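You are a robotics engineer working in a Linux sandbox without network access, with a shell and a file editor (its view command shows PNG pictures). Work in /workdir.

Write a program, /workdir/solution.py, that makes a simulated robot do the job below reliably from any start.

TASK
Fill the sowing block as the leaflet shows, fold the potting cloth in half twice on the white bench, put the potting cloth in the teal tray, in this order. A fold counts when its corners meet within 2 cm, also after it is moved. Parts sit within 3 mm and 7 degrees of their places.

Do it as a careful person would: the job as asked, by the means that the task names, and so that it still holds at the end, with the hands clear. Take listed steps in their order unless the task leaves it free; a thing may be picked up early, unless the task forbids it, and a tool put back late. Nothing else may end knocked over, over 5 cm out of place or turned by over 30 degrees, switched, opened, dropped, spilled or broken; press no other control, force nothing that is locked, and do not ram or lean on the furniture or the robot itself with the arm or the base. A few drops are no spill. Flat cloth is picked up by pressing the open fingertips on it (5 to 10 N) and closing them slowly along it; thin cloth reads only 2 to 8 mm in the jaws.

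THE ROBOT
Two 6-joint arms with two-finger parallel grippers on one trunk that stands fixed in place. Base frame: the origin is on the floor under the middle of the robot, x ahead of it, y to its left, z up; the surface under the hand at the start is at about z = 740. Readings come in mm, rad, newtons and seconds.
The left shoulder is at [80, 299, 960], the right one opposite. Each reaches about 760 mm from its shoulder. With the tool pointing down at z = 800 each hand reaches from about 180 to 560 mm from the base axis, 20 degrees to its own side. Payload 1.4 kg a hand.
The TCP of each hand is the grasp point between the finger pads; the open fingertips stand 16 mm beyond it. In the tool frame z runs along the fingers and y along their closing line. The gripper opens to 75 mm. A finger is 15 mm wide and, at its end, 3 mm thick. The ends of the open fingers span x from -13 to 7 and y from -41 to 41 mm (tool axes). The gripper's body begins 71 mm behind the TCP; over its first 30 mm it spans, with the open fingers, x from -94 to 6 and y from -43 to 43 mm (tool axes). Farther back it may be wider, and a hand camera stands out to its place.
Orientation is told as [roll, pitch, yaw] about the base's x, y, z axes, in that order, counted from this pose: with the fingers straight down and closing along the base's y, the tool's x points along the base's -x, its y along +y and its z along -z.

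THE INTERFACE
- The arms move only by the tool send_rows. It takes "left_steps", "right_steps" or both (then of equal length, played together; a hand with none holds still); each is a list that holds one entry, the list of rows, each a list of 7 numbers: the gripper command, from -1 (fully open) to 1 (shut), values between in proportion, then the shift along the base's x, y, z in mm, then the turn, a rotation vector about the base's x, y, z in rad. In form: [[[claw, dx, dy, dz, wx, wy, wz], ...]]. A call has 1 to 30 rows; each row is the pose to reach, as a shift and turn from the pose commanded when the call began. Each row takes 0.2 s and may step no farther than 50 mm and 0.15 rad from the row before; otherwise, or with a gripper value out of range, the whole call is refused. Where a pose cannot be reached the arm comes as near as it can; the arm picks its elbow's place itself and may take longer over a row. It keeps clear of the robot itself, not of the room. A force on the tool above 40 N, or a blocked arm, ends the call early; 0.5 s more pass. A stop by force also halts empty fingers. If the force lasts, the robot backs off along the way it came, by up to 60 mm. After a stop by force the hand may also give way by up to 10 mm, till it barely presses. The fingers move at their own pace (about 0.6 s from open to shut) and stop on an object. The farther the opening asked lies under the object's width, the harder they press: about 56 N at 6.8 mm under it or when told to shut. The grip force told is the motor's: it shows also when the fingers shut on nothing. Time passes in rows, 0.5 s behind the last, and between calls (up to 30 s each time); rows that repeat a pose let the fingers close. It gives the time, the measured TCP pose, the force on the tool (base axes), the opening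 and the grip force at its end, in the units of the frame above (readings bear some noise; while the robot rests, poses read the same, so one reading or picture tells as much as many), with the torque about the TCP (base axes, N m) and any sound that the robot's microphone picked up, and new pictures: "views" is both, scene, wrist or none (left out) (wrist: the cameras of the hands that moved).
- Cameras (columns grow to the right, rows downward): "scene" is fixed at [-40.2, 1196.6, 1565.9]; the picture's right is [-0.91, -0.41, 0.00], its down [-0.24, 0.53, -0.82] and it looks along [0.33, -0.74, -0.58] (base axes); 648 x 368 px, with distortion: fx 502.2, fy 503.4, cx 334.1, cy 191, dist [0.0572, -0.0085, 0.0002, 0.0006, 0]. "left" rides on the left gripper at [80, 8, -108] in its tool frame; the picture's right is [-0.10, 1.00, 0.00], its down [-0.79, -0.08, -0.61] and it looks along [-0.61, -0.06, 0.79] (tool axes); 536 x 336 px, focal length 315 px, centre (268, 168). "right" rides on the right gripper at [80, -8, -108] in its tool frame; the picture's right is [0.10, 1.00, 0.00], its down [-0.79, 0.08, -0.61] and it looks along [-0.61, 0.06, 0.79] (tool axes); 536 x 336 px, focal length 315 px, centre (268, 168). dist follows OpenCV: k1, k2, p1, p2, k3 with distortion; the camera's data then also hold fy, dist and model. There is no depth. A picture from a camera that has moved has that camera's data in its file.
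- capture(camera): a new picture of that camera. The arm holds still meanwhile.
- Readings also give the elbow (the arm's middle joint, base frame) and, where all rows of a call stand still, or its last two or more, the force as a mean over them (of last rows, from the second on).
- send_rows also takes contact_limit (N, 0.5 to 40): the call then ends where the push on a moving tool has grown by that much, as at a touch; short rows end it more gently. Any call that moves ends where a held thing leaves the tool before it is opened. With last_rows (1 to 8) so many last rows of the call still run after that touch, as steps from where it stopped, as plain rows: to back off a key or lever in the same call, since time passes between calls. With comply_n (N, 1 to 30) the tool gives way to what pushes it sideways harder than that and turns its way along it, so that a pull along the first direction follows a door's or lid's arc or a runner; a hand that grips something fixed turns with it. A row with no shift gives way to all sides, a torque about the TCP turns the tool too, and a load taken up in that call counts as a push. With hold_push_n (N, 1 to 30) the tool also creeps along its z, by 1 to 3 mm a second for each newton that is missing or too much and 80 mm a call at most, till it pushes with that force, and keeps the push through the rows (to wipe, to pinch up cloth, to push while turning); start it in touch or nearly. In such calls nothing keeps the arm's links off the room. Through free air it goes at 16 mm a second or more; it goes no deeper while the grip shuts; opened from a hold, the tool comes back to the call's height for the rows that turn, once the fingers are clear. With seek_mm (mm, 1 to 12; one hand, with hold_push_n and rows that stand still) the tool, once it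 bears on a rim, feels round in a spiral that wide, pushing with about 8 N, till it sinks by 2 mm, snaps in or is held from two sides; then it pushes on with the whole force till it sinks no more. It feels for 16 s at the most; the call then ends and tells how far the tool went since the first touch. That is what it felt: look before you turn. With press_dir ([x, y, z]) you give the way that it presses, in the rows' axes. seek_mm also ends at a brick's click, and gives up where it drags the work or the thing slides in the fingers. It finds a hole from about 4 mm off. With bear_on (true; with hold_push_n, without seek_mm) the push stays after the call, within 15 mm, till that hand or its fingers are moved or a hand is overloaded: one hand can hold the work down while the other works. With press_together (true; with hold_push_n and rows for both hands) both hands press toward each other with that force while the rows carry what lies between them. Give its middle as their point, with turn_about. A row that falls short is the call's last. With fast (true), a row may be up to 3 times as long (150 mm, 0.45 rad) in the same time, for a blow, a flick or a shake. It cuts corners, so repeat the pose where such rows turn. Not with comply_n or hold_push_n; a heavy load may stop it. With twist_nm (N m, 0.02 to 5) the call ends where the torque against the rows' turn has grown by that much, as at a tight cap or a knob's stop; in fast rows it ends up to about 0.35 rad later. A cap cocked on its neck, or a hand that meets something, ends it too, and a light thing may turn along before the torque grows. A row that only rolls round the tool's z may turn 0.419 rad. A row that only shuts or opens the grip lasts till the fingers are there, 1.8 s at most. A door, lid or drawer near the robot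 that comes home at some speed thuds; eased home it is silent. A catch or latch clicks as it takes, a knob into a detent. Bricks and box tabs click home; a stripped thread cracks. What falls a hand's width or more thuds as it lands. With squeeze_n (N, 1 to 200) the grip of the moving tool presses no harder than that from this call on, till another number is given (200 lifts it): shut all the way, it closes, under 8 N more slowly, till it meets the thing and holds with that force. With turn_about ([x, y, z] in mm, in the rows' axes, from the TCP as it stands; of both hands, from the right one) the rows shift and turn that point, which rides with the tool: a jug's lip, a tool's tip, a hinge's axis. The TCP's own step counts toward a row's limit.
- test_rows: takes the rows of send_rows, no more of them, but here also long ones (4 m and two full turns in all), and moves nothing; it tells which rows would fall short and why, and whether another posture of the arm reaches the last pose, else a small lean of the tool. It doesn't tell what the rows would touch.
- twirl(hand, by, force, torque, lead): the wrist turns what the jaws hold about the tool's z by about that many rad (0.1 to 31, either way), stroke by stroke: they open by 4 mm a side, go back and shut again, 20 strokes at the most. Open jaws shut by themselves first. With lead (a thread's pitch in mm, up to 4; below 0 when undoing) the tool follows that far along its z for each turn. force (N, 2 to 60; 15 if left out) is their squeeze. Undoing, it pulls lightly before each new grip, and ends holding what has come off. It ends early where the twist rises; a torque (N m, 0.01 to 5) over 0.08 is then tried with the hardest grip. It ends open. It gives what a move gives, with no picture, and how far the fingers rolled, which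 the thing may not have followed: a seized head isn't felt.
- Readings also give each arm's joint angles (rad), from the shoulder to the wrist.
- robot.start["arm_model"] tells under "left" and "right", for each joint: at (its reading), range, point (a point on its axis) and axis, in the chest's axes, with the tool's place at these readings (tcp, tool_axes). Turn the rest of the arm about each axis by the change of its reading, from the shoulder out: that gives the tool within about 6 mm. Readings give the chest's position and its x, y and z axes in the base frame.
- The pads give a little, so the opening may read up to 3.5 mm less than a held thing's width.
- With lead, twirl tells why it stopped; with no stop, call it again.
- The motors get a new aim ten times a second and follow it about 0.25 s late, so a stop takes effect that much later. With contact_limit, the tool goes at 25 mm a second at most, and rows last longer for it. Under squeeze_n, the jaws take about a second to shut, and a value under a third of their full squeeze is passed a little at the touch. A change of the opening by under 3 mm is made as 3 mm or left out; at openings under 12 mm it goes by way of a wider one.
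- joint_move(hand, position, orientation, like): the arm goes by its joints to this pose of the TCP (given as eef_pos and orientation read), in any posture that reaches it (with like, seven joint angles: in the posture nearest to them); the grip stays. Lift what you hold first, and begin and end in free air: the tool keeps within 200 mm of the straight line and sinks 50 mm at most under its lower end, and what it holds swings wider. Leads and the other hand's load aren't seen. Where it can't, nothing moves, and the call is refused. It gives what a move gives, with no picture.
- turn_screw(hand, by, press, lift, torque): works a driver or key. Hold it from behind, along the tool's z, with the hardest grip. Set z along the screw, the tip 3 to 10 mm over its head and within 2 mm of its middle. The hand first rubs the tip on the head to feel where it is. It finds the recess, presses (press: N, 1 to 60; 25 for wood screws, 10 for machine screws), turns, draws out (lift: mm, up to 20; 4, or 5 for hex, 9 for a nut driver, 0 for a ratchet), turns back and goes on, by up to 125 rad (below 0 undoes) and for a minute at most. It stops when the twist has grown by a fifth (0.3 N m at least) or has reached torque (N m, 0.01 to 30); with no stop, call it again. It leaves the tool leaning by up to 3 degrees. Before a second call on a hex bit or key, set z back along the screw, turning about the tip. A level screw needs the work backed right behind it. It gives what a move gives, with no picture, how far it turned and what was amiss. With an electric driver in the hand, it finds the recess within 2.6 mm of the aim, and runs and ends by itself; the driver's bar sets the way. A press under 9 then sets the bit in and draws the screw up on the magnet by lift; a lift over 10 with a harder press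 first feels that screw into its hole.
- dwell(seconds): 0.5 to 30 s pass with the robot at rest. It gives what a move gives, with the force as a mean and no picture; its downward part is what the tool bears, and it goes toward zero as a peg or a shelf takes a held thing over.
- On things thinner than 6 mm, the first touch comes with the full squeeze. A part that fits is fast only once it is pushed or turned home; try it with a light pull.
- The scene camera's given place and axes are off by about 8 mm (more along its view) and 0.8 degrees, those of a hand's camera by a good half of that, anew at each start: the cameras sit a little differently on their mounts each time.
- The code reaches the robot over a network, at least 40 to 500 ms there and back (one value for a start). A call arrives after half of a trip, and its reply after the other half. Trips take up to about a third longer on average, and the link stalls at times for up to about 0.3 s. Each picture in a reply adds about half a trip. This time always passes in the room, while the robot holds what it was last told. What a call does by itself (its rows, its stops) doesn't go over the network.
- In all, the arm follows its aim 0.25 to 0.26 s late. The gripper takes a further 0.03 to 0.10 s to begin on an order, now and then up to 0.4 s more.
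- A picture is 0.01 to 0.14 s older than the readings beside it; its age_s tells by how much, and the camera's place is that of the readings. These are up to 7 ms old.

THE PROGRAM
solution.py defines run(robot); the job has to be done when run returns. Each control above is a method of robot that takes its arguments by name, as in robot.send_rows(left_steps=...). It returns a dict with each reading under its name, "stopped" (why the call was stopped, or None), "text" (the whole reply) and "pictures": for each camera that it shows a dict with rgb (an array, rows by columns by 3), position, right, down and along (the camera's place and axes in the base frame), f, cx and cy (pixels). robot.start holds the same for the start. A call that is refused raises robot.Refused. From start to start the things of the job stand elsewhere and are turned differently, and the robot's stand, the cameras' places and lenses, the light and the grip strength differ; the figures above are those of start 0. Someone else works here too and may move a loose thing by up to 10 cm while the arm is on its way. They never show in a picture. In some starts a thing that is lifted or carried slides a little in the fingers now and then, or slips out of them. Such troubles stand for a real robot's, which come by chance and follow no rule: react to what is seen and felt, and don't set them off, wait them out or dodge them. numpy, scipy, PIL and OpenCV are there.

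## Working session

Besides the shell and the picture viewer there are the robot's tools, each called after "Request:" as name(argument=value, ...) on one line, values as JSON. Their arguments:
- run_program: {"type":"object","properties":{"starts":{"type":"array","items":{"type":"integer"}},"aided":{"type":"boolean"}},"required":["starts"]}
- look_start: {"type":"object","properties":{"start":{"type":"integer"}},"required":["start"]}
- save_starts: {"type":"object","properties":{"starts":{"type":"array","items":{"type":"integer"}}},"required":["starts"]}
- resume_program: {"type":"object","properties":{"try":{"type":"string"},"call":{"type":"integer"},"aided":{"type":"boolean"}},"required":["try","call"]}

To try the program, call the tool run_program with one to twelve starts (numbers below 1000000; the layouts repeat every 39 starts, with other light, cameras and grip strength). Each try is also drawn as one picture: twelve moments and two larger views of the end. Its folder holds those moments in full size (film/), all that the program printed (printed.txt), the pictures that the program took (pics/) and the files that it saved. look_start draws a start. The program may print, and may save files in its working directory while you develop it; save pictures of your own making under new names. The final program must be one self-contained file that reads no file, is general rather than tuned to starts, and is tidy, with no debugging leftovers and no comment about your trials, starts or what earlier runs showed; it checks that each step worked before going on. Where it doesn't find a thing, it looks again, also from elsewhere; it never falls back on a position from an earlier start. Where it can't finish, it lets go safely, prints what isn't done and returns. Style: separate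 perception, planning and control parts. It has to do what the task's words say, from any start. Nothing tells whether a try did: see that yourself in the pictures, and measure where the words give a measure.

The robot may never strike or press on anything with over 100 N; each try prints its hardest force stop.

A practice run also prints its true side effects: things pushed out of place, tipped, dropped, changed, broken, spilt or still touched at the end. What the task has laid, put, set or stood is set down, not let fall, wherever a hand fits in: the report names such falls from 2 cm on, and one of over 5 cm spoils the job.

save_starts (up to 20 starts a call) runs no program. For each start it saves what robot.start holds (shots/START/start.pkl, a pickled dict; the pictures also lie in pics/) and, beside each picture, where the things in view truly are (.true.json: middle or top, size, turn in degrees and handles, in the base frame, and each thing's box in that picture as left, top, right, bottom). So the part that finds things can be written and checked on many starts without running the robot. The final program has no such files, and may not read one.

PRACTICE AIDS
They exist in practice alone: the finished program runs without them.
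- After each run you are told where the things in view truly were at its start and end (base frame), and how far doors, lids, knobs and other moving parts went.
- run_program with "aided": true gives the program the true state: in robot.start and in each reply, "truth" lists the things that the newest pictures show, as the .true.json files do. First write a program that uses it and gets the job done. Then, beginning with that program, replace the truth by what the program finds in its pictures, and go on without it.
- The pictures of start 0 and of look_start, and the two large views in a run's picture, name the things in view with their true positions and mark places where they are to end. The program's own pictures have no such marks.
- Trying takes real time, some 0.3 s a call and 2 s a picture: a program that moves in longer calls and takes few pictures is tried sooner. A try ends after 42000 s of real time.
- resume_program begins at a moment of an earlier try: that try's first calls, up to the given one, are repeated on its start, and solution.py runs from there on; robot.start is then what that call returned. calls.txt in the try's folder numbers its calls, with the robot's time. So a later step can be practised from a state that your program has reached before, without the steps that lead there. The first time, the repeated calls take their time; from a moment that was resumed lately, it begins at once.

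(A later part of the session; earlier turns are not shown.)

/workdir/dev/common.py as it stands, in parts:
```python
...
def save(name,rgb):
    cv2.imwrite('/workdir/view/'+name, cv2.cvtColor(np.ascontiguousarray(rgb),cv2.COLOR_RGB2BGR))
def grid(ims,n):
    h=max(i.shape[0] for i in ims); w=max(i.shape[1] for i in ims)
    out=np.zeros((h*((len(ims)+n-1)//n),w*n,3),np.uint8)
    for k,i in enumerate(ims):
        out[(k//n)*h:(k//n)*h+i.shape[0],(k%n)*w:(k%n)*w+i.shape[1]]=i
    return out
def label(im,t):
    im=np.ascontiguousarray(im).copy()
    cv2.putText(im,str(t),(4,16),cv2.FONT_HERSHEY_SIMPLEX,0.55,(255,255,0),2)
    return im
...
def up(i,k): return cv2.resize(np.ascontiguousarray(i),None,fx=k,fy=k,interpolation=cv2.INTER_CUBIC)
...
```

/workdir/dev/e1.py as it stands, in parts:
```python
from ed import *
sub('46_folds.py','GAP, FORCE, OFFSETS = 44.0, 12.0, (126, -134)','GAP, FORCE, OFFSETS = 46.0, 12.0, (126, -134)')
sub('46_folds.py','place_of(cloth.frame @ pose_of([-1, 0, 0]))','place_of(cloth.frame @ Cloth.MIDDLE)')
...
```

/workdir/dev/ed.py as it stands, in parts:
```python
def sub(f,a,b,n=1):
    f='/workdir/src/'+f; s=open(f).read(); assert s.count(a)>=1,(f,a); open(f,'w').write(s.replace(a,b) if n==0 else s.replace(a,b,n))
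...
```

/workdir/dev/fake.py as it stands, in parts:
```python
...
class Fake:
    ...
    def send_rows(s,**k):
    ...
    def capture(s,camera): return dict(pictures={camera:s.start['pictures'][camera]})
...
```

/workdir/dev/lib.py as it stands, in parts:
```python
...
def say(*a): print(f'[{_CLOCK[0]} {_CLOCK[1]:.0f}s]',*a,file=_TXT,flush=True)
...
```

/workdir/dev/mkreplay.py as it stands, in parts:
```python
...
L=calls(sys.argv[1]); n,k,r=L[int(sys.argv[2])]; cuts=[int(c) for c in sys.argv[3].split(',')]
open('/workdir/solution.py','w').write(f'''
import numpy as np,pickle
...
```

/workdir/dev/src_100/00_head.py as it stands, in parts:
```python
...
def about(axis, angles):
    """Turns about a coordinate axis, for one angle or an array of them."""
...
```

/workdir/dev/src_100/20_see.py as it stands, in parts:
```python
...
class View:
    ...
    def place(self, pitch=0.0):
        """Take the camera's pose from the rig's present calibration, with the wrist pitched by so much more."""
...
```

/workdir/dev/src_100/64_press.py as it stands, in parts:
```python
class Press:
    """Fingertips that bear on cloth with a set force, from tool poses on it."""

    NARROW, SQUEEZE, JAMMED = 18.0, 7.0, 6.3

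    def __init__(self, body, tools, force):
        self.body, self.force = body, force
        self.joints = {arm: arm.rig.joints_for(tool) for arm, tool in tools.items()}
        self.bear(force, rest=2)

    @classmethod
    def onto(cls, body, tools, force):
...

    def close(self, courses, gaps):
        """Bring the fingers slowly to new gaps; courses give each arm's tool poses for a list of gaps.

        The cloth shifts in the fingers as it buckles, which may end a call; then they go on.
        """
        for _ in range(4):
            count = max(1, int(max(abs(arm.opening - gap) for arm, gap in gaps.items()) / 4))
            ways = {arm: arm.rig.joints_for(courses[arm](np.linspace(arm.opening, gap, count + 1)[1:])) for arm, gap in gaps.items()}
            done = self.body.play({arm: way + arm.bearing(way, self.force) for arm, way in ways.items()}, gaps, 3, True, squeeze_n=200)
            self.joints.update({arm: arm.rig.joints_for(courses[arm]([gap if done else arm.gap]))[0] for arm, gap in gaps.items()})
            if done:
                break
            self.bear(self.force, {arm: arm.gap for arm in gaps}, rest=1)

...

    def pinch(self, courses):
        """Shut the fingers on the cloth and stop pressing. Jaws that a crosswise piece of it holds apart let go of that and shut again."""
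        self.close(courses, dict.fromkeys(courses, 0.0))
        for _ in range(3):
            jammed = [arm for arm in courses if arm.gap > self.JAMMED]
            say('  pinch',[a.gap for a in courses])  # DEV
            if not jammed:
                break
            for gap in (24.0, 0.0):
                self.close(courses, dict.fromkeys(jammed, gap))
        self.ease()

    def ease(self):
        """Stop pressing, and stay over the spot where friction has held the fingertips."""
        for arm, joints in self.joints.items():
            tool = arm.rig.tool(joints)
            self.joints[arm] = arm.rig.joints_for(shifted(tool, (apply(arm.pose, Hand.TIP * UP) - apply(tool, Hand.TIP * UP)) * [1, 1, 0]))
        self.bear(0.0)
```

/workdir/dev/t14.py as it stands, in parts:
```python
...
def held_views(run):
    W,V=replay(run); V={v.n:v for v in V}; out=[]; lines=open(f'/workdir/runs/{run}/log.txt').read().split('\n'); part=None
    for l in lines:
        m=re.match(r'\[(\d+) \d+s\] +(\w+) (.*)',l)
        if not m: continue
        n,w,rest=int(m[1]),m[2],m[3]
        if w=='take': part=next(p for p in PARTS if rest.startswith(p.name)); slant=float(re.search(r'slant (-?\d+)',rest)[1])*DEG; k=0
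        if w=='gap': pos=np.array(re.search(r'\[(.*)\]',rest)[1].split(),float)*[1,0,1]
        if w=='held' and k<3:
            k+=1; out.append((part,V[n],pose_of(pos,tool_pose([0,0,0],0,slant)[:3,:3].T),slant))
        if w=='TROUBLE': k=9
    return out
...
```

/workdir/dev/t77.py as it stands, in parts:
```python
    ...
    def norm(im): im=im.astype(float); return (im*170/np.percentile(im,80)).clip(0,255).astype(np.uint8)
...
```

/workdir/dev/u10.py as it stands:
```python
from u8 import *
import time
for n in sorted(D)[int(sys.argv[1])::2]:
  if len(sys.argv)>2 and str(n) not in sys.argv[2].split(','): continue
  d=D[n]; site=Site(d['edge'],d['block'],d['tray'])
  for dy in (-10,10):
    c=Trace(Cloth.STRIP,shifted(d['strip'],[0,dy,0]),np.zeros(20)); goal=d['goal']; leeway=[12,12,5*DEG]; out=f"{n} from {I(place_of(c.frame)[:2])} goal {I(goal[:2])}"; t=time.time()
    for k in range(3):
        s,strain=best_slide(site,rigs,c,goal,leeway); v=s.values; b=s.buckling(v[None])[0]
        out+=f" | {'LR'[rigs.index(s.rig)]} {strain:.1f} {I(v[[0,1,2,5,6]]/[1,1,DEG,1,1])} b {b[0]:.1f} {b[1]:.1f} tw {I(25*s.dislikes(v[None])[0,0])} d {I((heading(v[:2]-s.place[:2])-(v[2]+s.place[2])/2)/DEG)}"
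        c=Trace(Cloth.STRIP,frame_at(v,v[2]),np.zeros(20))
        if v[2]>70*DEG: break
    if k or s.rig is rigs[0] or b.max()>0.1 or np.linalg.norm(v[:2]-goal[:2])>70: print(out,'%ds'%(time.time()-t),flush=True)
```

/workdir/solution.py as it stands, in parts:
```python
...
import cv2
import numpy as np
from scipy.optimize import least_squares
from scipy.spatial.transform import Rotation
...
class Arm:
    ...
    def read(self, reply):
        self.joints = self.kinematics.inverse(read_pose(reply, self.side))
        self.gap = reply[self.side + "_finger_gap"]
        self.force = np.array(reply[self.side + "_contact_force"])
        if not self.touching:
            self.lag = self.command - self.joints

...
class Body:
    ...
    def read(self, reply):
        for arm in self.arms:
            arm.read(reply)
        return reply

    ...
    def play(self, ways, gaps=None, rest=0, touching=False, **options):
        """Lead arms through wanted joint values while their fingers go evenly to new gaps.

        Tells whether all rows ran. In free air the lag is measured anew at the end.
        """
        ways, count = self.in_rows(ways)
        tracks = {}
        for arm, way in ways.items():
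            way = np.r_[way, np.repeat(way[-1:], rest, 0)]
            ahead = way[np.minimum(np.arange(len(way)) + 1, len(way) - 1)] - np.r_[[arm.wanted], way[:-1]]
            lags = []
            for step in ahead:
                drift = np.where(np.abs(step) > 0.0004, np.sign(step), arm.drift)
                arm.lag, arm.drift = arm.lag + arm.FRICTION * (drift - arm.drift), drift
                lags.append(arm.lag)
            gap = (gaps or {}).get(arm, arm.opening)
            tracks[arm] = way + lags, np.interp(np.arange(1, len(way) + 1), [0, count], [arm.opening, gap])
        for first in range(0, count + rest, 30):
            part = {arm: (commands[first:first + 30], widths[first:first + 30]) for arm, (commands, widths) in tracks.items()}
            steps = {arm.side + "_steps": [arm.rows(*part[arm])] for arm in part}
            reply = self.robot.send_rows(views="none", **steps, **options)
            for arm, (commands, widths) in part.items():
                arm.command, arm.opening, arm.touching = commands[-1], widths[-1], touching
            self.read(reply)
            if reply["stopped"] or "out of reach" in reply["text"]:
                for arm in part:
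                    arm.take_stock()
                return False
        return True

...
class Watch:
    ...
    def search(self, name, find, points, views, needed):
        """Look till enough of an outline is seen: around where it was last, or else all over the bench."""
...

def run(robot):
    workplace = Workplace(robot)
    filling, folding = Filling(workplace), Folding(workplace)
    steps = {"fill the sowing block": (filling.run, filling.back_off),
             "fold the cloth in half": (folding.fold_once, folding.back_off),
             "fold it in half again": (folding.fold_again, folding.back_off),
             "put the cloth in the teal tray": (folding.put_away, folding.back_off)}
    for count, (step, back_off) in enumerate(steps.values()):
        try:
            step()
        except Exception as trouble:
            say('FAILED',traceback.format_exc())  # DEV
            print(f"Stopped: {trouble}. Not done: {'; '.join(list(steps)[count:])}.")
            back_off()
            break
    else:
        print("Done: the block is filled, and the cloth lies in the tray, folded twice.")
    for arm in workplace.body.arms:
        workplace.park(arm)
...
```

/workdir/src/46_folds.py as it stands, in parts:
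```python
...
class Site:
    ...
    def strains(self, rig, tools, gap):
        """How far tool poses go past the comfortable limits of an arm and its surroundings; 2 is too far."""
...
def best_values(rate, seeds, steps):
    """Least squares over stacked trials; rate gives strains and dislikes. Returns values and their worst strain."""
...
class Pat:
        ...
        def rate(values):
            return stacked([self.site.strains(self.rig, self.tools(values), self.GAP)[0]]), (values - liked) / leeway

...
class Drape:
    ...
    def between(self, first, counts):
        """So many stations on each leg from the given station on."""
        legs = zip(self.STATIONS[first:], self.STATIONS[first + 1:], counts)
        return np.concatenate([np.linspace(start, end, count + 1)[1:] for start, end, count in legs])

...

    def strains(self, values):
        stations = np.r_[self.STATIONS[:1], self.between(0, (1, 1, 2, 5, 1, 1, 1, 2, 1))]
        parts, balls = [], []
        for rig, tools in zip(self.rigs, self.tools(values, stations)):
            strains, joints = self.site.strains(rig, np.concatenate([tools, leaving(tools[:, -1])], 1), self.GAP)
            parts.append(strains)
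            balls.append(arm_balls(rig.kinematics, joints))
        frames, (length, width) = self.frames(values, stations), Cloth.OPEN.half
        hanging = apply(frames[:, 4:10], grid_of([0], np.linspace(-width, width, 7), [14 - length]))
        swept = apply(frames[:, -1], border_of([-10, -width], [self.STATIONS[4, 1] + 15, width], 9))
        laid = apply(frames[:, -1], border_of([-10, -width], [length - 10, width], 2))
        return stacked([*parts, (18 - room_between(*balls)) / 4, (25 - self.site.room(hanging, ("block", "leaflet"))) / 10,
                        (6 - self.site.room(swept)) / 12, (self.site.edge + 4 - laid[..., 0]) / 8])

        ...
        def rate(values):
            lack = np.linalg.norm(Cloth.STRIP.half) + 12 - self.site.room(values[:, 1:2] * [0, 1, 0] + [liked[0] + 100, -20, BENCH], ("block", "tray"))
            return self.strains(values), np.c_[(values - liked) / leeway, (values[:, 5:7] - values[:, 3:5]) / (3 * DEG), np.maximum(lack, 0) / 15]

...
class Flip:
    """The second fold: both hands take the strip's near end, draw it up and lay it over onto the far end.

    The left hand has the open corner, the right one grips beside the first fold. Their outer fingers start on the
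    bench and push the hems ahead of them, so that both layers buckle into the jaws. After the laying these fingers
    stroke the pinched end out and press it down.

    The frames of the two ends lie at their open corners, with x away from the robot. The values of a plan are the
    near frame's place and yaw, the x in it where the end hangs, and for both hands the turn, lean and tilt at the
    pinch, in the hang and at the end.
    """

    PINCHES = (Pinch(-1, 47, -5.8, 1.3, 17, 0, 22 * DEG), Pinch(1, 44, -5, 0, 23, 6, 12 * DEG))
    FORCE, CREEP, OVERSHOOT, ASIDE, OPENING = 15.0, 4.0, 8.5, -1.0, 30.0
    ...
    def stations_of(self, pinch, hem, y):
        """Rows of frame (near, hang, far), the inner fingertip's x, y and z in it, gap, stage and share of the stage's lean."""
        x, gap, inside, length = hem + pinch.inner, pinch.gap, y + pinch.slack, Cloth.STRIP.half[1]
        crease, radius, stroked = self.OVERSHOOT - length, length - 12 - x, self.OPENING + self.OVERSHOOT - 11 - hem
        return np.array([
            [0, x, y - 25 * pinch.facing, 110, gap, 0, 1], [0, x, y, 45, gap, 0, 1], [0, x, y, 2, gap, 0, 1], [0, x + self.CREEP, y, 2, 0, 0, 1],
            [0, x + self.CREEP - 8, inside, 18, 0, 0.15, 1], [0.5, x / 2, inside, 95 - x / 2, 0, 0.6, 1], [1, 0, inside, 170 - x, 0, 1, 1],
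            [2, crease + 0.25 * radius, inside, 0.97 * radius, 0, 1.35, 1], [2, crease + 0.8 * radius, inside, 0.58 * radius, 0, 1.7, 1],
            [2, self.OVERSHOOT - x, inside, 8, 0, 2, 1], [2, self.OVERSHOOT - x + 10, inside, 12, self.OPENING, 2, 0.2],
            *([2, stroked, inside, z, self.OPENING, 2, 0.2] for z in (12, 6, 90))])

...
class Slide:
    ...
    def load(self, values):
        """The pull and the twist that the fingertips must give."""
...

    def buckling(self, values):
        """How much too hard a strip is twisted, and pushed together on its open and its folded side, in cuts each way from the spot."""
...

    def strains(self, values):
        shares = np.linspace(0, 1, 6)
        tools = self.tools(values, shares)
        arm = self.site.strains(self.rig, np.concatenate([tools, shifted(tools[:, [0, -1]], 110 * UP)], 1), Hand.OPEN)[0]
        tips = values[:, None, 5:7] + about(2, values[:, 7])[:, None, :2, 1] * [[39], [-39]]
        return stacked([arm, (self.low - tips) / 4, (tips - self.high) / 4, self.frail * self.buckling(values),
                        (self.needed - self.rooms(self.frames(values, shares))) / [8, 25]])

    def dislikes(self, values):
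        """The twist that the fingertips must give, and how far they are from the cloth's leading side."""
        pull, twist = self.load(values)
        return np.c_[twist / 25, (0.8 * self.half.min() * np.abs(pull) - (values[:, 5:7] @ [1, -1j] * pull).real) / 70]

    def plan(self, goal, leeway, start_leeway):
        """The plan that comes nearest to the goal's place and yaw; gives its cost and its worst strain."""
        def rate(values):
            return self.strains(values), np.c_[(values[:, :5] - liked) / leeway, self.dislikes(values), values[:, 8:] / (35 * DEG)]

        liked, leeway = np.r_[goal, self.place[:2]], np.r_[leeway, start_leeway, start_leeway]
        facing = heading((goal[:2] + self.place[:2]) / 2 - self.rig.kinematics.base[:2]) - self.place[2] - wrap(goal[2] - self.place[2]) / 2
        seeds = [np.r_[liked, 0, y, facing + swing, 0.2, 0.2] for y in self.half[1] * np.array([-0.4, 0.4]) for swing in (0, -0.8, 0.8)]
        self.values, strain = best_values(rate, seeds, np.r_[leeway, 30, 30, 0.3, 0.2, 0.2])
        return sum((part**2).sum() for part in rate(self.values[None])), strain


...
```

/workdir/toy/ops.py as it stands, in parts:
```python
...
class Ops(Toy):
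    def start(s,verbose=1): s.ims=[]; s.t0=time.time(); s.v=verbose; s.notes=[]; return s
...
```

```bash
cd /workdir/dev && PYTHONPATH=. python3 - <<'E'
from ed import *
sub('46_folds.py','''        """The twist that the fingertips must give, and how far they are from the cloth's leading side."""
        pull, twist = self.load(values)
        return np.c_[twist / 25, (0.8 * self.half.min() * np.abs(pull) - (values[:, 5:7] @ [1, -1j] * pull).real) / 70]
''','''        """The twist, how far the fingertips are from the cloth's leading side, and how far a strip must first go fold ahead."""
        (pull, twist), before = self.load(values), (self.place[:2] - values[:, 3:5]) @ about(2, self.place[2])[:2, 0]
        behind = 0.8 * self.half.min() * np.abs(pull) - (values[:, 5:7] @ [1, -1j] * pull).real
        return np.c_[twist / 25, behind / 70, self.frail * np.maximum(before - 20, 0) / 12]
''')
sub('46_folds.py','''    def strains(self, values):
        shares = np.linspace(0, 1, 6)''','''    def strains(self, values, worst_buckling=np.inf):
        shares = np.linspace(0, 1, 6)''')
sub('46_folds.py','self.frail * self.buckling(values),','self.frail * np.minimum(self.buckling(values), worst_buckling),')
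sub('46_folds.py','''        self.values, strain = best_values(rate, seeds, np.r_[leeway, 30, 30, 0.3, 0.2, 0.2])
        return sum((part**2).sum() for part in rate(self.values[None])), strain''','''        self.values = best_values(rate, seeds, np.r_[leeway, 30, 30, 0.3, 0.2, 0.2])[0]
        return sum((part**2).sum() for part in rate(self.values[None])), self.strains(self.values[None], 2.4).max()''')
E
(python3 u10.py 0 0,6,24,28 > /tmp/a0.txt 2>&1 &) ; python3 u10.py 1 9,15,27 > /tmp/a1.txt 2>&1; sleep 30; cat /tmp/a0.txt /tmp/a1.txt; cat dry.sh; echo "" > devrun.py; ./build.sh; rm -rf ../__pycache__; ./dry.sh 0 15 2>&1 | tail -30 | cut -c1-150
```

```text
0 from 379 -38 goal 478 -132 | R 0.1 437 -15 -1 44 18 b -3.1 -1.0 tw -1 d 22 | L 0.5 393 -113 89 -15 102 b -1.6 0.1 tw 34 d -158 11s
0 from 379 -18 goal 478 -132 | R 0.0 485 -21 -1 44 -2 b -5.0 -0.9 tw -2 d 0 | L 0.4 434 -110 90 -4 116 b -1.9 -0.1 tw 33 d -164 14s
6 from 379 -32 goal 486 -129 | L 1.1 343 -117 94 -12 105 b -1.6 1.1 tw 47 d -159 3s
6 from 379 -12 goal 486 -129 | R 0.1 425 -8 -2 43 4 b -4.5 -0.9 tw -1 d 7 | R 1.0 489 -126 89 -39 -17 b 0.2 0.2 tw 42 d -105 13s
24 from 379 -25 goal 495 -91 | L 0.0 394 27 1 19 65 b -0.1 -3.4 tw 0 d 74 | R 0.6 494 -87 92 -39 -19 b -1.1 0.0 tw 34 d -95 8s
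28 from 379 35 goal 490 -62 | R 1.3 471 28 91 -33 -94 b 1.3 -5.0 tw 46 d -49 3s
28 from 379 55 goal 490 -62 | L 0.1 362 99 -1 -34 87 b 0.1 -5.2 tw -1 d 113 | R 0.4 487 -58 91 -39 -19 b -1.5 -0.3 tw 21 d -96 10s
9 from 380 -24 goal 487 -79 | L 0.1 365 19 1 -27 87 b 0.1 -5.0 tw -1 d 108 | R 0.3 488 -79 89 -39 -31 b -2.2 -0.8 tw 28 d -84 11s
15 from 383 -68 goal 449 -129 | L 0.3 364 -44 0 -39 82 b 0.3 -6.3 tw -11 d 130 | R 0.2 450 -131 92 -39 -36 b 0.1 -1.1 tw 44 d -92 11s
15 from 383 -48 goal 449 -129 | R 0.8 451 -138 92 -40 -17 b 0.6 0.3 tw 50 d -98 1s
27 from 380 25 goal 488 -66 | L 0.1 388 87 -1 8 75 b 0.1 -4.0 tw 0 d 84 | R 0.5 488 -63 90 -39 -15 b -1.3 0.0 tw 26 d -101 9s
#!/bin/bash
cd /workdir/dev; echo "$@" | tr ' ' '\n' | xargs -P 2 -I{} sh -c 'K=drape,flip,haul,slide,pat OMP_NUM_THREADS=1 OPENBLAS_NUM_THREADS=1 python3 fake.py {} > /tmp/fk_{}.txt 2>&1'
python3 - "$@" <<'P'
import re,sys
for i in sys.argv[1:]:
    t=open(f'/tmp/fk_{i}.txt').read()
    for w,k in (('drape','D'),('flip','F')): t=re.sub(w+r' ([\d.]+) \[([^,]*),([^,]*),([^,]*),[^\]]*\]',k+r'\1(\2\3\4)',t)
    t=re.sub(r'haul (\d\d+\.\d|[3-9]\.\d) \[[^\]]*\] \|','',t); t=re.sub(r'flip inf False \||CLOSE [\d ]* (10|9) \|','',t)
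    t=re.sub(r'slide (\d) ([\d.]+) \[[^\]]*\] \[[^\]]*\]',r's\1:\2',t)
    print(re.sub(r' +',' ',t.strip().replace(',',''))[-300:])
P
0 [ 460. -376. -57.] D0.2(307 -27 -1) |s1:0.1 |s0:0.9 |F0.3(281 19 -11) |s0:0.1 |haul 0.7 [307 -134 99 5 3 21 23 40 16] |238
15 [ 487. -422. -123.] D1.1(307 -56 -2) |s0:0.0 |D1.0(304 -56 -2) |s1:1.1 |F0.3(292 -18 -12) |s0:0.6 |s1:0.1 |haul 1.4 [588 -177 67 2 5 4 4 37 21] |25
```

```bash
cd /workdir/dev && cat > mkvar.py <<'E'
"""mkvar.py variant.py RUN_N:first ... : replay logged calls after 'first' up to the second 'in' shot, through variant(robot,calls)"""
from common import *; import sys,re
out={}
for a in sys.argv[2:]:
    run,first=a.split(':'); run=run.replace('_','_start'); first=int(first); L=calls(run); log=open(f'/workdir/runs/{run}/log.txt').read()
    last=int(re.search(r'SHOT under (\d+)',log)[1])+2
    out[round(L[first][2]['time_s'],1)]=[(n,k) for n,k,r in L[first+1:last+1] if n=='send_rows']; print(run,first,L[first][2]['time_s'],open(f'/workdir/runs/{run}/calls.txt').read().split('\n')[first-1:first+1][0][:40])
s='import numpy as np\nLOGGED='+repr(out)+'''
def run(robot):
    calls=LOGGED[min(LOGGED,key=lambda t:abs(t-robot.start['time_s']))]; robot.capture(camera='scene'); last=[None]
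    def send(**k):
        r=robot.send_rows(**k); t=[x for x in r['truth'] if x['name']=='potting cloth'][0]; C=np.array(t['own_corners'])-[0,0,740]
        s=' '.join('%d,%d,%d'%tuple(c) for c in (C[0]-C[1],C[3]-C[0],C[2]-C[1]))+' g %.1f %.1f'%(r['left_finger_gap'],r['right_finger_gap'])
        if s!=last[0]: print(s,r['stopped'] or '')
        last[0]=s; return r
    variant(send,[k for n,k in calls])
'''+open(sys.argv[1]).read()
open('/workdir/solution.py','w').write(s)
E
cat > w1.py <<'E'
def variant(send,calls):
    row=[[[1,0,0,0,0,0,0]]*2]
    send(left_steps=row,right_steps=row,squeeze_n=12,views='none')
    for k in calls: send(**k)
E
python3 mkvar.py w1.py 095_73:504 095_88:584 096_141:526
```

```text
095_start73 504 869.3 504 869.3 s send_rows
095_start88 584 1221.5 584 1221.5 s send_rows
096_start141 526 1149.6 526 1149.6 s send_rows
```

Request:
resume_program(try="095_start73", call=504, aided=true)

```text
start 73: the program ran to its end; ended at 893 s after 13 calls; force stops 0; side effects: none; picture: runs/101_start73/film.png
truly, at the start (base frame, mm): sowing block middle [552.0, 298.0, 754.0], turned -108.0 degrees; red seed tube middle [350.0, 113.0, 769.0], turned -55.0 degrees; yellow seed tube middle [346.0, 356.0, 769.0], turned 138.0 degrees; blue seed tube middle [270.0, 115.0, 769.0], turned 20.0 degrees; green seed tube middle [519.0, 120.0, 769.0], turned 120.0 degrees; purple seed tube middle [293.0, 182.0, 769.0], turned 92.0 degrees; soil tamper middle [260.0, 335.0, 775.0], turned 61.0 degrees; dust blower middle [286.0, 239.0, 782.0], turned 53.0 degrees; leaf brush middle [413.0, 127.0, 781.0], turned -17.0 degrees; dropper bottle middle [405.0, 400.0, 780.0], turned 161.0 degrees; seedling dibber middle [260.0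, 394.0, 784.0], turned -57.0 degrees; potting cloth middle [470.0, -95.0, 741.0], its own corners [[288.0, 67.0, 742.0], [300.0, -257.0, 741.0], [643.0, -250.0, 741.0], [631.0, 73.0, 741.0]], 100% lying open; white bench top [548.0, -50.0, 740.0], turned -90.0 degrees
truly, at the end (base frame, mm): sowing block middle [552.0, 298.0, 754.0], turned -108.0 degrees; red seed tube middle [613.0, 386.0, 779.0], turned -33.0 degrees; yellow seed tube middle [597.0, 338.0, 779.0], turned 151.0 degrees; blue seed tube middle [582.0, 289.0, 779.0], turned 91.0 degrees; green seed tube middle [566.0, 240.0, 779.0], turned -165.0 degrees; purple seed tube middle [550.0, 192.0, 779.0], turned 127.0 degrees; soil tamper middle [555.0, 404.0, 785.0], turned -7.0 degrees; dust blower middle [540.0, 355.0, 792.0], turned 115.0 degrees; leaf brush middle [524.0, 307.0, 791.0], turned 81.0 degrees; dropper bottle middle [507.0, 259.0, 790.0], turned -160.0 degrees; seedling dibber middle [491.0, 211.0, 794.0], turned -124.0 degrees; potting cloth middle [383.0, -91.0, 745.0], its own corners [[464.0, -14.0, 755.0], [469.0, -29.0, 741.0], [471.0, -21.0, 742.0], [469.0, -21.0, 755.0]], 27% lying open; white bench top [548.0, -50.0, 740.0], turned -90.0 degrees; teal tray middle [488.0, -444.0, 752.0], turned -73.0 degrees; sowing leaflet middle [771.0, 245.0, 873.0], turned -90.0 degrees; potted blunt-leaved haworthia middle [828.0, -390.0, 778.0], turned -95.0 degrees
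-279,64,1 -1,-5,5 5,2,2 g 6.2 4.1 
-278,62,4 -1,-5,5 5,2,2 g 6.2 4.1 
-276,60,17 -1,-4,4 2,7,0 g 5.7 3.8 
-215,46,127 -2,-5,4 1,8,0 g 5.7 3.8 
-126,29,105 0,-5,4 1,8,0 g 5.4 3.8 
-71,12,64 1,-5,5 1,8,0 g 5.4 3.8 
-36,12,10 2,-5,4 1,8,1 g 5.4 3.8 
-42,16,17 5,-7,14 2,8,1 g 30.5 30.0 
-2,12,8 5,-5,1 2,8,1 g 30.5 30.0 
-3,13,2 6,-5,0 1,8,1 g 30.5 30.0 
-4,15,2 6,-7,0 1,8,0 g 30.5 30.0 
-5,15,14 5,-7,0 2,8,1 g 30.5 30.0
```

```bash
cd /workdir/dev && sed -i 's/variant(send,\[k for n,k in calls\])/variant(robot,send,[k for n,k in calls])/' mkvar.py && cat > w2.py <<'E'
def variant(robot,send,calls):
    for k in calls[:3]:
        robot.capture(camera='left'); robot.capture(camera='right'); send(**k)
    robot.capture(camera='left'); robot.capture(camera='right')
E
python3 mkvar.py w2.py 095_73:504 100_165:510 100_145:508
```

```text
095_start73 504 869.3 504 869.3 s send_rows
100_start165 510 909.2 510 909.2 s send_rows
100_start145 508 984.2 508 984.2 s send_rows
```

Request:
resume_program(try="095_start73", call=504, aided=true)

```text
start 73: the program ran to its end; ended at 877 s after 12 calls; force stops 0; side effects: potting cloth is still touched; picture: runs/102_start73/film.png
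truly, at the start (base frame, mm): sowing block middle [552.0, 298.0, 754.0], turned -108.0 degrees; red seed tube middle [350.0, 113.0, 769.0], turned -55.0 degrees; yellow seed tube middle [346.0, 356.0, 769.0], turned 138.0 degrees; blue seed tube middle [270.0, 115.0, 769.0], turned 20.0 degrees; green seed tube middle [519.0, 120.0, 769.0], turned 120.0 degrees; purple seed tube middle [293.0, 182.0, 769.0], turned 92.0 degrees; soil tamper middle [260.0, 335.0, 775.0], turned 61.0 degrees; dust blower middle [286.0, 239.0, 782.0], turned 53.0 degrees; leaf brush middle [413.0, 127.0, 781.0], turned -17.0 degrees; dropper bottle middle [405.0, 400.0, 780.0], turned 161.0 degrees; seedling dibber middle [260.0, 394.0, 784.0], turned -57.0 degrees; potting cloth middle [470.0, -95.0, 741.0], its own corners [[288.0, 67.0, 742.0], [300.0, -257.0, 741.0], [643.0, -250.0, 741.0], [631.0, 73.0, 741.0]], 100% lying open; white bench top [548.0, -50.0, 740.0], turned -90.0 degrees
truly, at the end (base frame, mm): sowing block middle [552.0, 298.0, 754.0], turned -108.0 degrees; red seed tube middle [613.0, 386.0, 779.0], turned -33.0 degrees; yellow seed tube middle [597.0, 338.0, 779.0], turned 151.0 degrees; blue seed tube middle [582.0, 289.0, 779.0], turned 91.0 degrees; green seed tube middle [566.0, 240.0, 779.0], turned -165.0 degrees; purple seed tube middle [550.0, 192.0, 779.0], turned 127.0 degrees; soil tamper middle [555.0, 404.0, 785.0], turned -7.0 degrees; dust blower middle [540.0, 355.0, 792.0], turned 115.0 degrees; leaf brush middle [524.0, 307.0, 791.0], turned 81.0 degrees; dropper bottle middle [507.0, 259.0, 790.0], turned -160.0 degrees; seedling dibber middle [491.0, 211.0, 794.0], turned -124.0 degrees; potting cloth middle [318.0, -80.0, 785.0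], its own corners [[254.0, 14.0, 870.0], [465.0, -28.0, 741.0], [466.0, -21.0, 742.0], [253.0, 9.0, 874.0]], 38% lying open; white bench top [548.0, -50.0, 740.0], turned -90.0 degrees; teal tray top [488.0, -444.0, 744.0], turned -73.0 degrees; teal tray middle [488.0, -444.0, 752.0], turned -73.0 degrees
-278,60,5 -2,-5,4 5,1,2 g 4.9 3.2 
-273,59,18 -1,-4,4 2,7,1 g 4.1 3.2 
-211,42,129 -1,-5,4 1,7,1 g 4.1 3.2
```

Request:
resume_program(try="100_start165", call=510, aided=true)

```text
start 165: the program ran to its end; ended at 918 s after 12 calls; force stops 0; side effects: potting cloth is still touched; picture: runs/103_start165/film.png
truly, at the start (base frame, mm): sowing block middle [547.0, 344.0, 754.0], turned -95.0 degrees; red seed tube middle [270.0, 399.0, 769.0], turned 59.0 degrees; yellow seed tube middle [400.0, 237.0, 769.0], turned -167.0 degrees; blue seed tube middle [370.0, 554.0, 769.0], turned 72.0 degrees; green seed tube middle [442.0, 418.0, 769.0], turned 109.0 degrees; purple seed tube middle [268.0, 345.0, 769.0], turned 173.0 degrees; soil tamper middle [294.0, 558.0, 775.0], turned 22.0 degrees; dust blower middle [334.0, 437.0, 782.0], turned -42.0 degrees; leaf brush middle [276.0, 454.0, 781.0], turned 166.0 degrees; dropper bottle middle [314.0, 255.0, 780.0], turned -116.0 degrees; seedling dibber middle [226.0, 280.0, 784.0], turned 82.0 degrees; potting cloth middle [415.0, 16.0, 741.0], its own corners [[238.0, 183.0, 742.0], [241.0, -141.0, 741.0], [584.0, -144.0, 741.0], [581.0, 180.0, 741.0]], 100% lying open; white bench top [498.0, 50.0, 740.0], turned -90.0 degrees; teal tray top [490.0, -358.0, 744.0], turned -101.0 degrees
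truly, at the end (base frame, mm): sowing block middle [547.0, 344.0, 754.0], turned -95.0 degrees; red seed tube middle [586.0, 444.0, 779.0], turned 8.0 degrees; yellow seed tube middle [581.0, 393.0, 779.0], turned -107.0 degrees; blue seed tube middle [578.0, 341.0, 779.0], turned 38.0 degrees; green seed tube middle [573.0, 291.0, 779.0], turned 91.0 degrees; purple seed tube middle [569.0, 240.0, 779.0], turned 94.0 degrees; soil tamper middle [525.0, 448.0, 785.0], turned -1.0 degrees; dust blower middle [521.0, 397.0, 792.0], turned -47.0 degrees; leaf brush middle [517.0, 346.0, 791.0], turned -144.0 degrees; dropper bottle middle [513.0, 297.0, 790.0], turned -36.0 degrees; seedling dibber middle [508.0, 246.0, 794.0], turned 139.0 degrees; potting cloth middle [334.0, -43.0, 784.0], its own corners [[256.0, 48.0, 867.0], [478.0, 20.0, 741.0], [481.0, 22.0, 743.0], [255.0, 45.0, 870.0]], 39% lying open; white bench top [498.0, 50.0, 740.0], turned -90.0 degrees; teal tray top [490.0, -358.0, 744.0], turned -101.0 degrees; teal tray middle [490.0, -358.0, 752.0], turned -101.0 degrees
-283,39,2 0,-2,2 3,2,2 g 4.8 3.7 
-282,40,15 -1,-2,3 3,2,2 g 4.8 3.7 
-222,28,126 -1,-3,3 3,2,2 g 4.6 3.7
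```

```bash
ls /workdir/runs/10[23]_*/pics | tail -40
```

```text
/workdir/runs/102_start73/pics:
557_scene.json
557_scene.png
558_left.json
558_left.png
559_right.json
559_right.png
561_left.json
561_left.png
562_right.json
562_right.png
564_left.json
564_left.png
565_right.json
565_right.png
567_left.json
567_left.png
568_right.json
568_right.png

/workdir/runs/103_start165/pics:
564_scene.json
564_scene.png
565_left.json
565_left.png
566_right.json
566_right.png
568_left.json
568_left.png
569_right.json
569_right.png
571_left.json
571_left.png
572_right.json
572_right.png
574_left.json
574_left.png
575_right.json
575_right.png
```

```bash
cd /workdir/dev && cat > u14.py <<'E'
from common import *; import sys,glob
ims=[]
for r in sys.argv[1:]:
    for f in sorted(glob.glob(f'/workdir/runs/{r}_start*/pics/*_left.png'))[:4]:
        im=cv2.imread(f)[::-1,::-1,::-1]; ims.append(label(up(im[70:260,170:360],2),r))
save('a.png',grid(ims,4))
E
python3 u14.py 102 103
```

```text
(no output)
```

View /workdir/view/a.png

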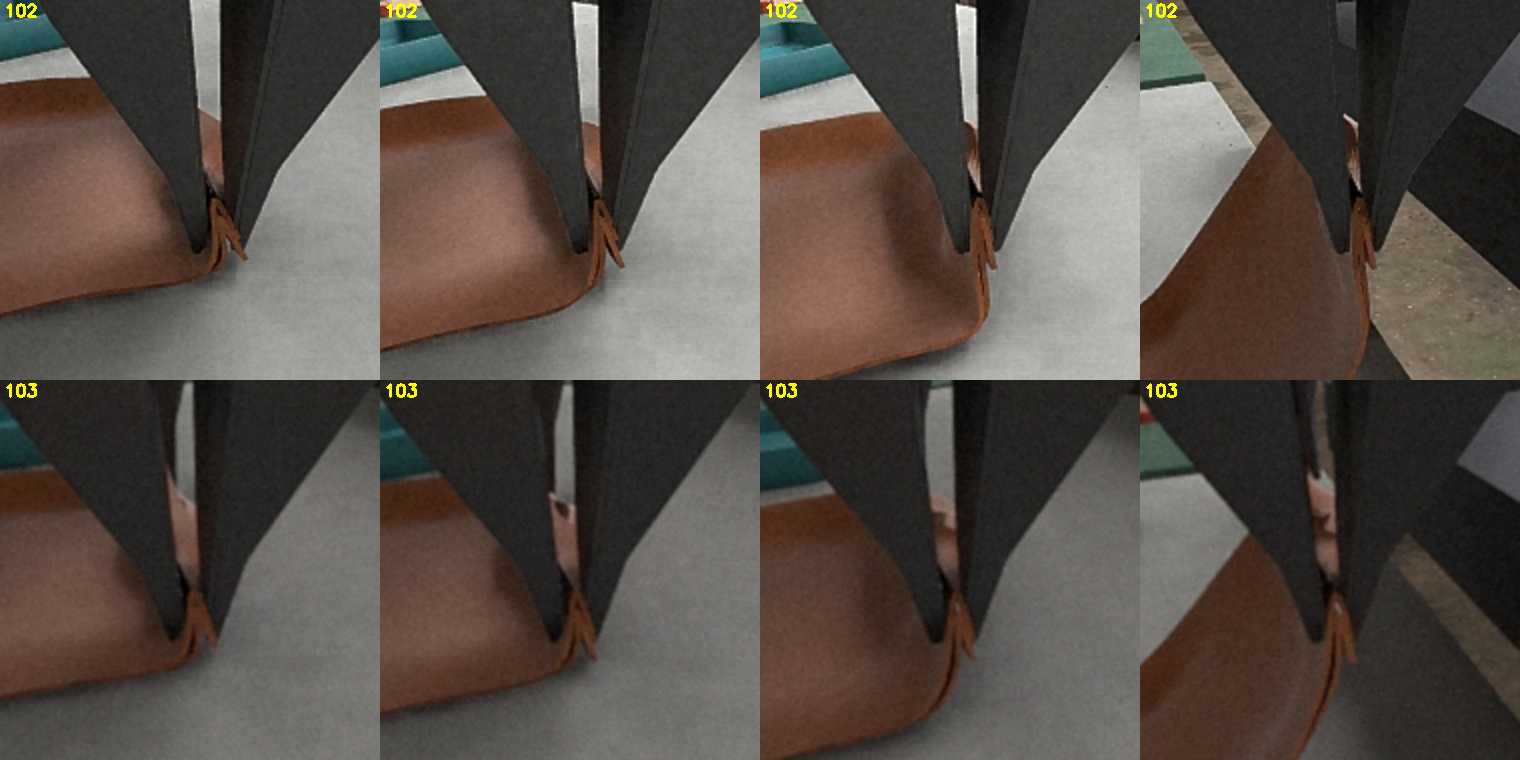

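```bash
cd /workdir/dev && cat > w3.py <<'E'
def variant(robot,send,calls):
    r=send(**calls[0]); C=np.array([x for x in r['truth'] if x['name']=='potting cloth'][0]['own_corners']); u=np.r_[(C[1]-C[0])[:2],0,0,0,0]; u/=np.linalg.norm(u); z=np.eye(6)[2]
    S=('left_steps','right_steps')
    def go(ends,n): return send(views='none',**{s:[[[1.0,*map(float,e*min(1,(i+1)/n))] for i in range(n+1)]] for s,e in zip(S,ends)})
    end=lambda k:[np.array(k[s][0][-1][1:]) for s in S]
    go([e+20*u for e in end(calls[1])],2); robot.capture(camera='left')
    go([25*u+32*z]*2,3); robot.capture(camera='left')
    go([e-45*u-32*z for e in end(calls[2])],9); robot.capture(camera='left')
    for k in calls[3:]: send(**k)
E
python3 mkvar.py w3.py 095_73:504 100_165:510 096_141:526 095_88:584
```

```text
095_start73 504 869.3 504 869.3 s send_rows
100_start165 510 909.2 510 909.2 s send_rows
096_start141 526 1149.6 526 1149.6 s send_rows
095_start88 584 1221.5 584 1221.5 s send_rows
```

Request:
resume_program(try="095_start73", call=504, aided=true)

```text
start 73: the program ran to its end; ended at 893 s after 16 calls; force stops 0; side effects: none; picture: runs/104_start73/film.png
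truly, at the start (base frame, mm): sowing block middle [552.0, 298.0, 754.0], turned -108.0 degrees; red seed tube middle [350.0, 113.0, 769.0], turned -55.0 degrees; yellow seed tube middle [346.0, 356.0, 769.0], turned 138.0 degrees; blue seed tube middle [270.0, 115.0, 769.0], turned 20.0 degrees; green seed tube middle [519.0, 120.0, 769.0], turned 120.0 degrees; purple seed tube middle [293.0, 182.0, 769.0], turned 92.0 degrees; soil tamper middle [260.0, 335.0, 775.0], turned 61.0 degrees; dust blower middle [286.0, 239.0, 782.0], turned 53.0 degrees; leaf brush middle [413.0, 127.0, 781.0], turned -17.0 degrees; dropper bottle middle [405.0, 400.0, 780.0], turned 161.0 degrees; seedling dibber middle [260.0, 394.0, 784.0], turned -57.0 degrees; potting cloth middle [470.0, -95.0, 741.0], its own corners [[288.0, 67.0, 742.0], [300.0, -257.0, 741.0], [643.0, -250.0, 741.0], [631.0, 73.0, 741.0]], 100% lying open; white bench top [548.0, -50.0, 740.0], turned -90.0 degrees
truly, at the end (base frame, mm): sowing block middle [552.0, 298.0, 754.0], turned -108.0 degrees; red seed tube middle [613.0, 386.0, 779.0], turned -33.0 degrees; yellow seed tube middle [597.0, 338.0, 779.0], turned 151.0 degrees; blue seed tube middle [582.0, 289.0, 779.0], turned 91.0 degrees; green seed tube middle [566.0, 240.0, 779.0], turned -165.0 degrees; purple seed tube middle [550.0, 192.0, 779.0], turned 127.0 degrees; soil tamper middle [555.0, 404.0, 785.0], turned -7.0 degrees; dust blower middle [540.0, 355.0, 792.0], turned 115.0 degrees; leaf brush middle [524.0, 307.0, 791.0], turned 81.0 degrees; dropper bottle middle [507.0, 259.0, 790.0], turned -160.0 degrees; seedling dibber middle [491.0, 211.0, 794.0], turned -124.0 degrees; potting cloth middle [383.0, -90.0, 746.0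], its own corners [[464.0, -16.0, 755.0], [464.0, -20.0, 741.0], [469.0, -18.0, 743.0], [467.0, -23.0, 755.0]], 26% lying open; white bench top [548.0, -50.0, 740.0], turned -90.0 degrees; teal tray top [488.0, -444.0, 744.0], turned -73.0 degrees; teal tray middle [488.0, -444.0, 752.0], turned -73.0 degrees; sowing leaflet middle [771.0, 245.0, 873.0], turned -90.0 degrees
-278,59,5 -1,-5,4 5,1,2 g 4.9 3.2 
-255,58,21 -2,-5,4 5,2,2 g 4.1 3.2 
-229,51,54 -1,-5,4 5,2,2 g 4.1 3.2 
-209,38,128 -2,-5,4 5,3,2 g 4.1 3.2 
-120,21,106 -1,-5,4 5,3,2 g 4.1 3.2 
-66,4,64 1,-5,4 5,3,2 g 4.1 3.2 
-32,3,13 1,-5,4 4,2,2 g 4.1 3.2 
-38,8,17 7,-8,11 5,2,2 g 29.7 30.5 
2,4,9 3,-7,0 5,2,2 g 29.7 30.5 
2,5,3 4,-7,-1 5,2,1 g 30.0 30.5 
1,5,2 4,-7,-1 4,2,0 g 29.7 30.5 
0,4,14 3,-7,0 5,2,2 g 29.7 30.5
```

```bash
cd /workdir/dev
PYTHONPATH=. python3 - <<'E'
from ed import *
sub('46_folds.py','[0, x + self.CREEP - 8, inside, 18, 0, 0.15, 1], [0.5, x / 2, inside, 95 - x / 2, 0, 0.6, 1],','[0, x + 16, inside, 18, 0, 0.1, 1], [0, x + 48, inside, 60, 0, 0.3, 1],')
sub('46_folds.py','''both layers buckle into the jaws. After the laying these fingers
    stroke the pinched end out and press it down.''','''both layers buckle into the jaws. This takes up a little more of the
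    upper layer, which would slip if the strip were dragged at once, so the end is first peeled up. After the laying
    the outer fingers stroke the pinched end out and press it down.''')
between('64_press.py','    def pinch(self, courses):','    def ease(self):','''    def pinch(self, courses):
        """Shut the fingers on the cloth and stop pressing."""
        self.close(courses, dict.fromkeys(courses, 0.0), self.FIRM)
        say('  pinch',[a.gap for a in courses])  # DEV
        self.ease()

''')
sub('64_press.py','NARROW, SQUEEZE, JAMMED = 18.0, 7.0, 6.3','NARROW, SQUEEZE, FIRM = 18.0, 7.0, 200.0')
sub('64_press.py','def close(self, courses, gaps):','def close(self, courses, gaps, squeeze=200):')
sub('64_press.py','gaps, 3, True, squeeze_n=200)','gaps, 3, True, squeeze_n=squeeze)')
E
cat > v1.py <<'E'
V={n:dict(sq=22) for n in (1,6,15,20,5,7)}
def vary(F,v): Press.FIRM=v.get('sq',200)
E
./build.sh cw.py v1.py
```

```text
(no output)
```

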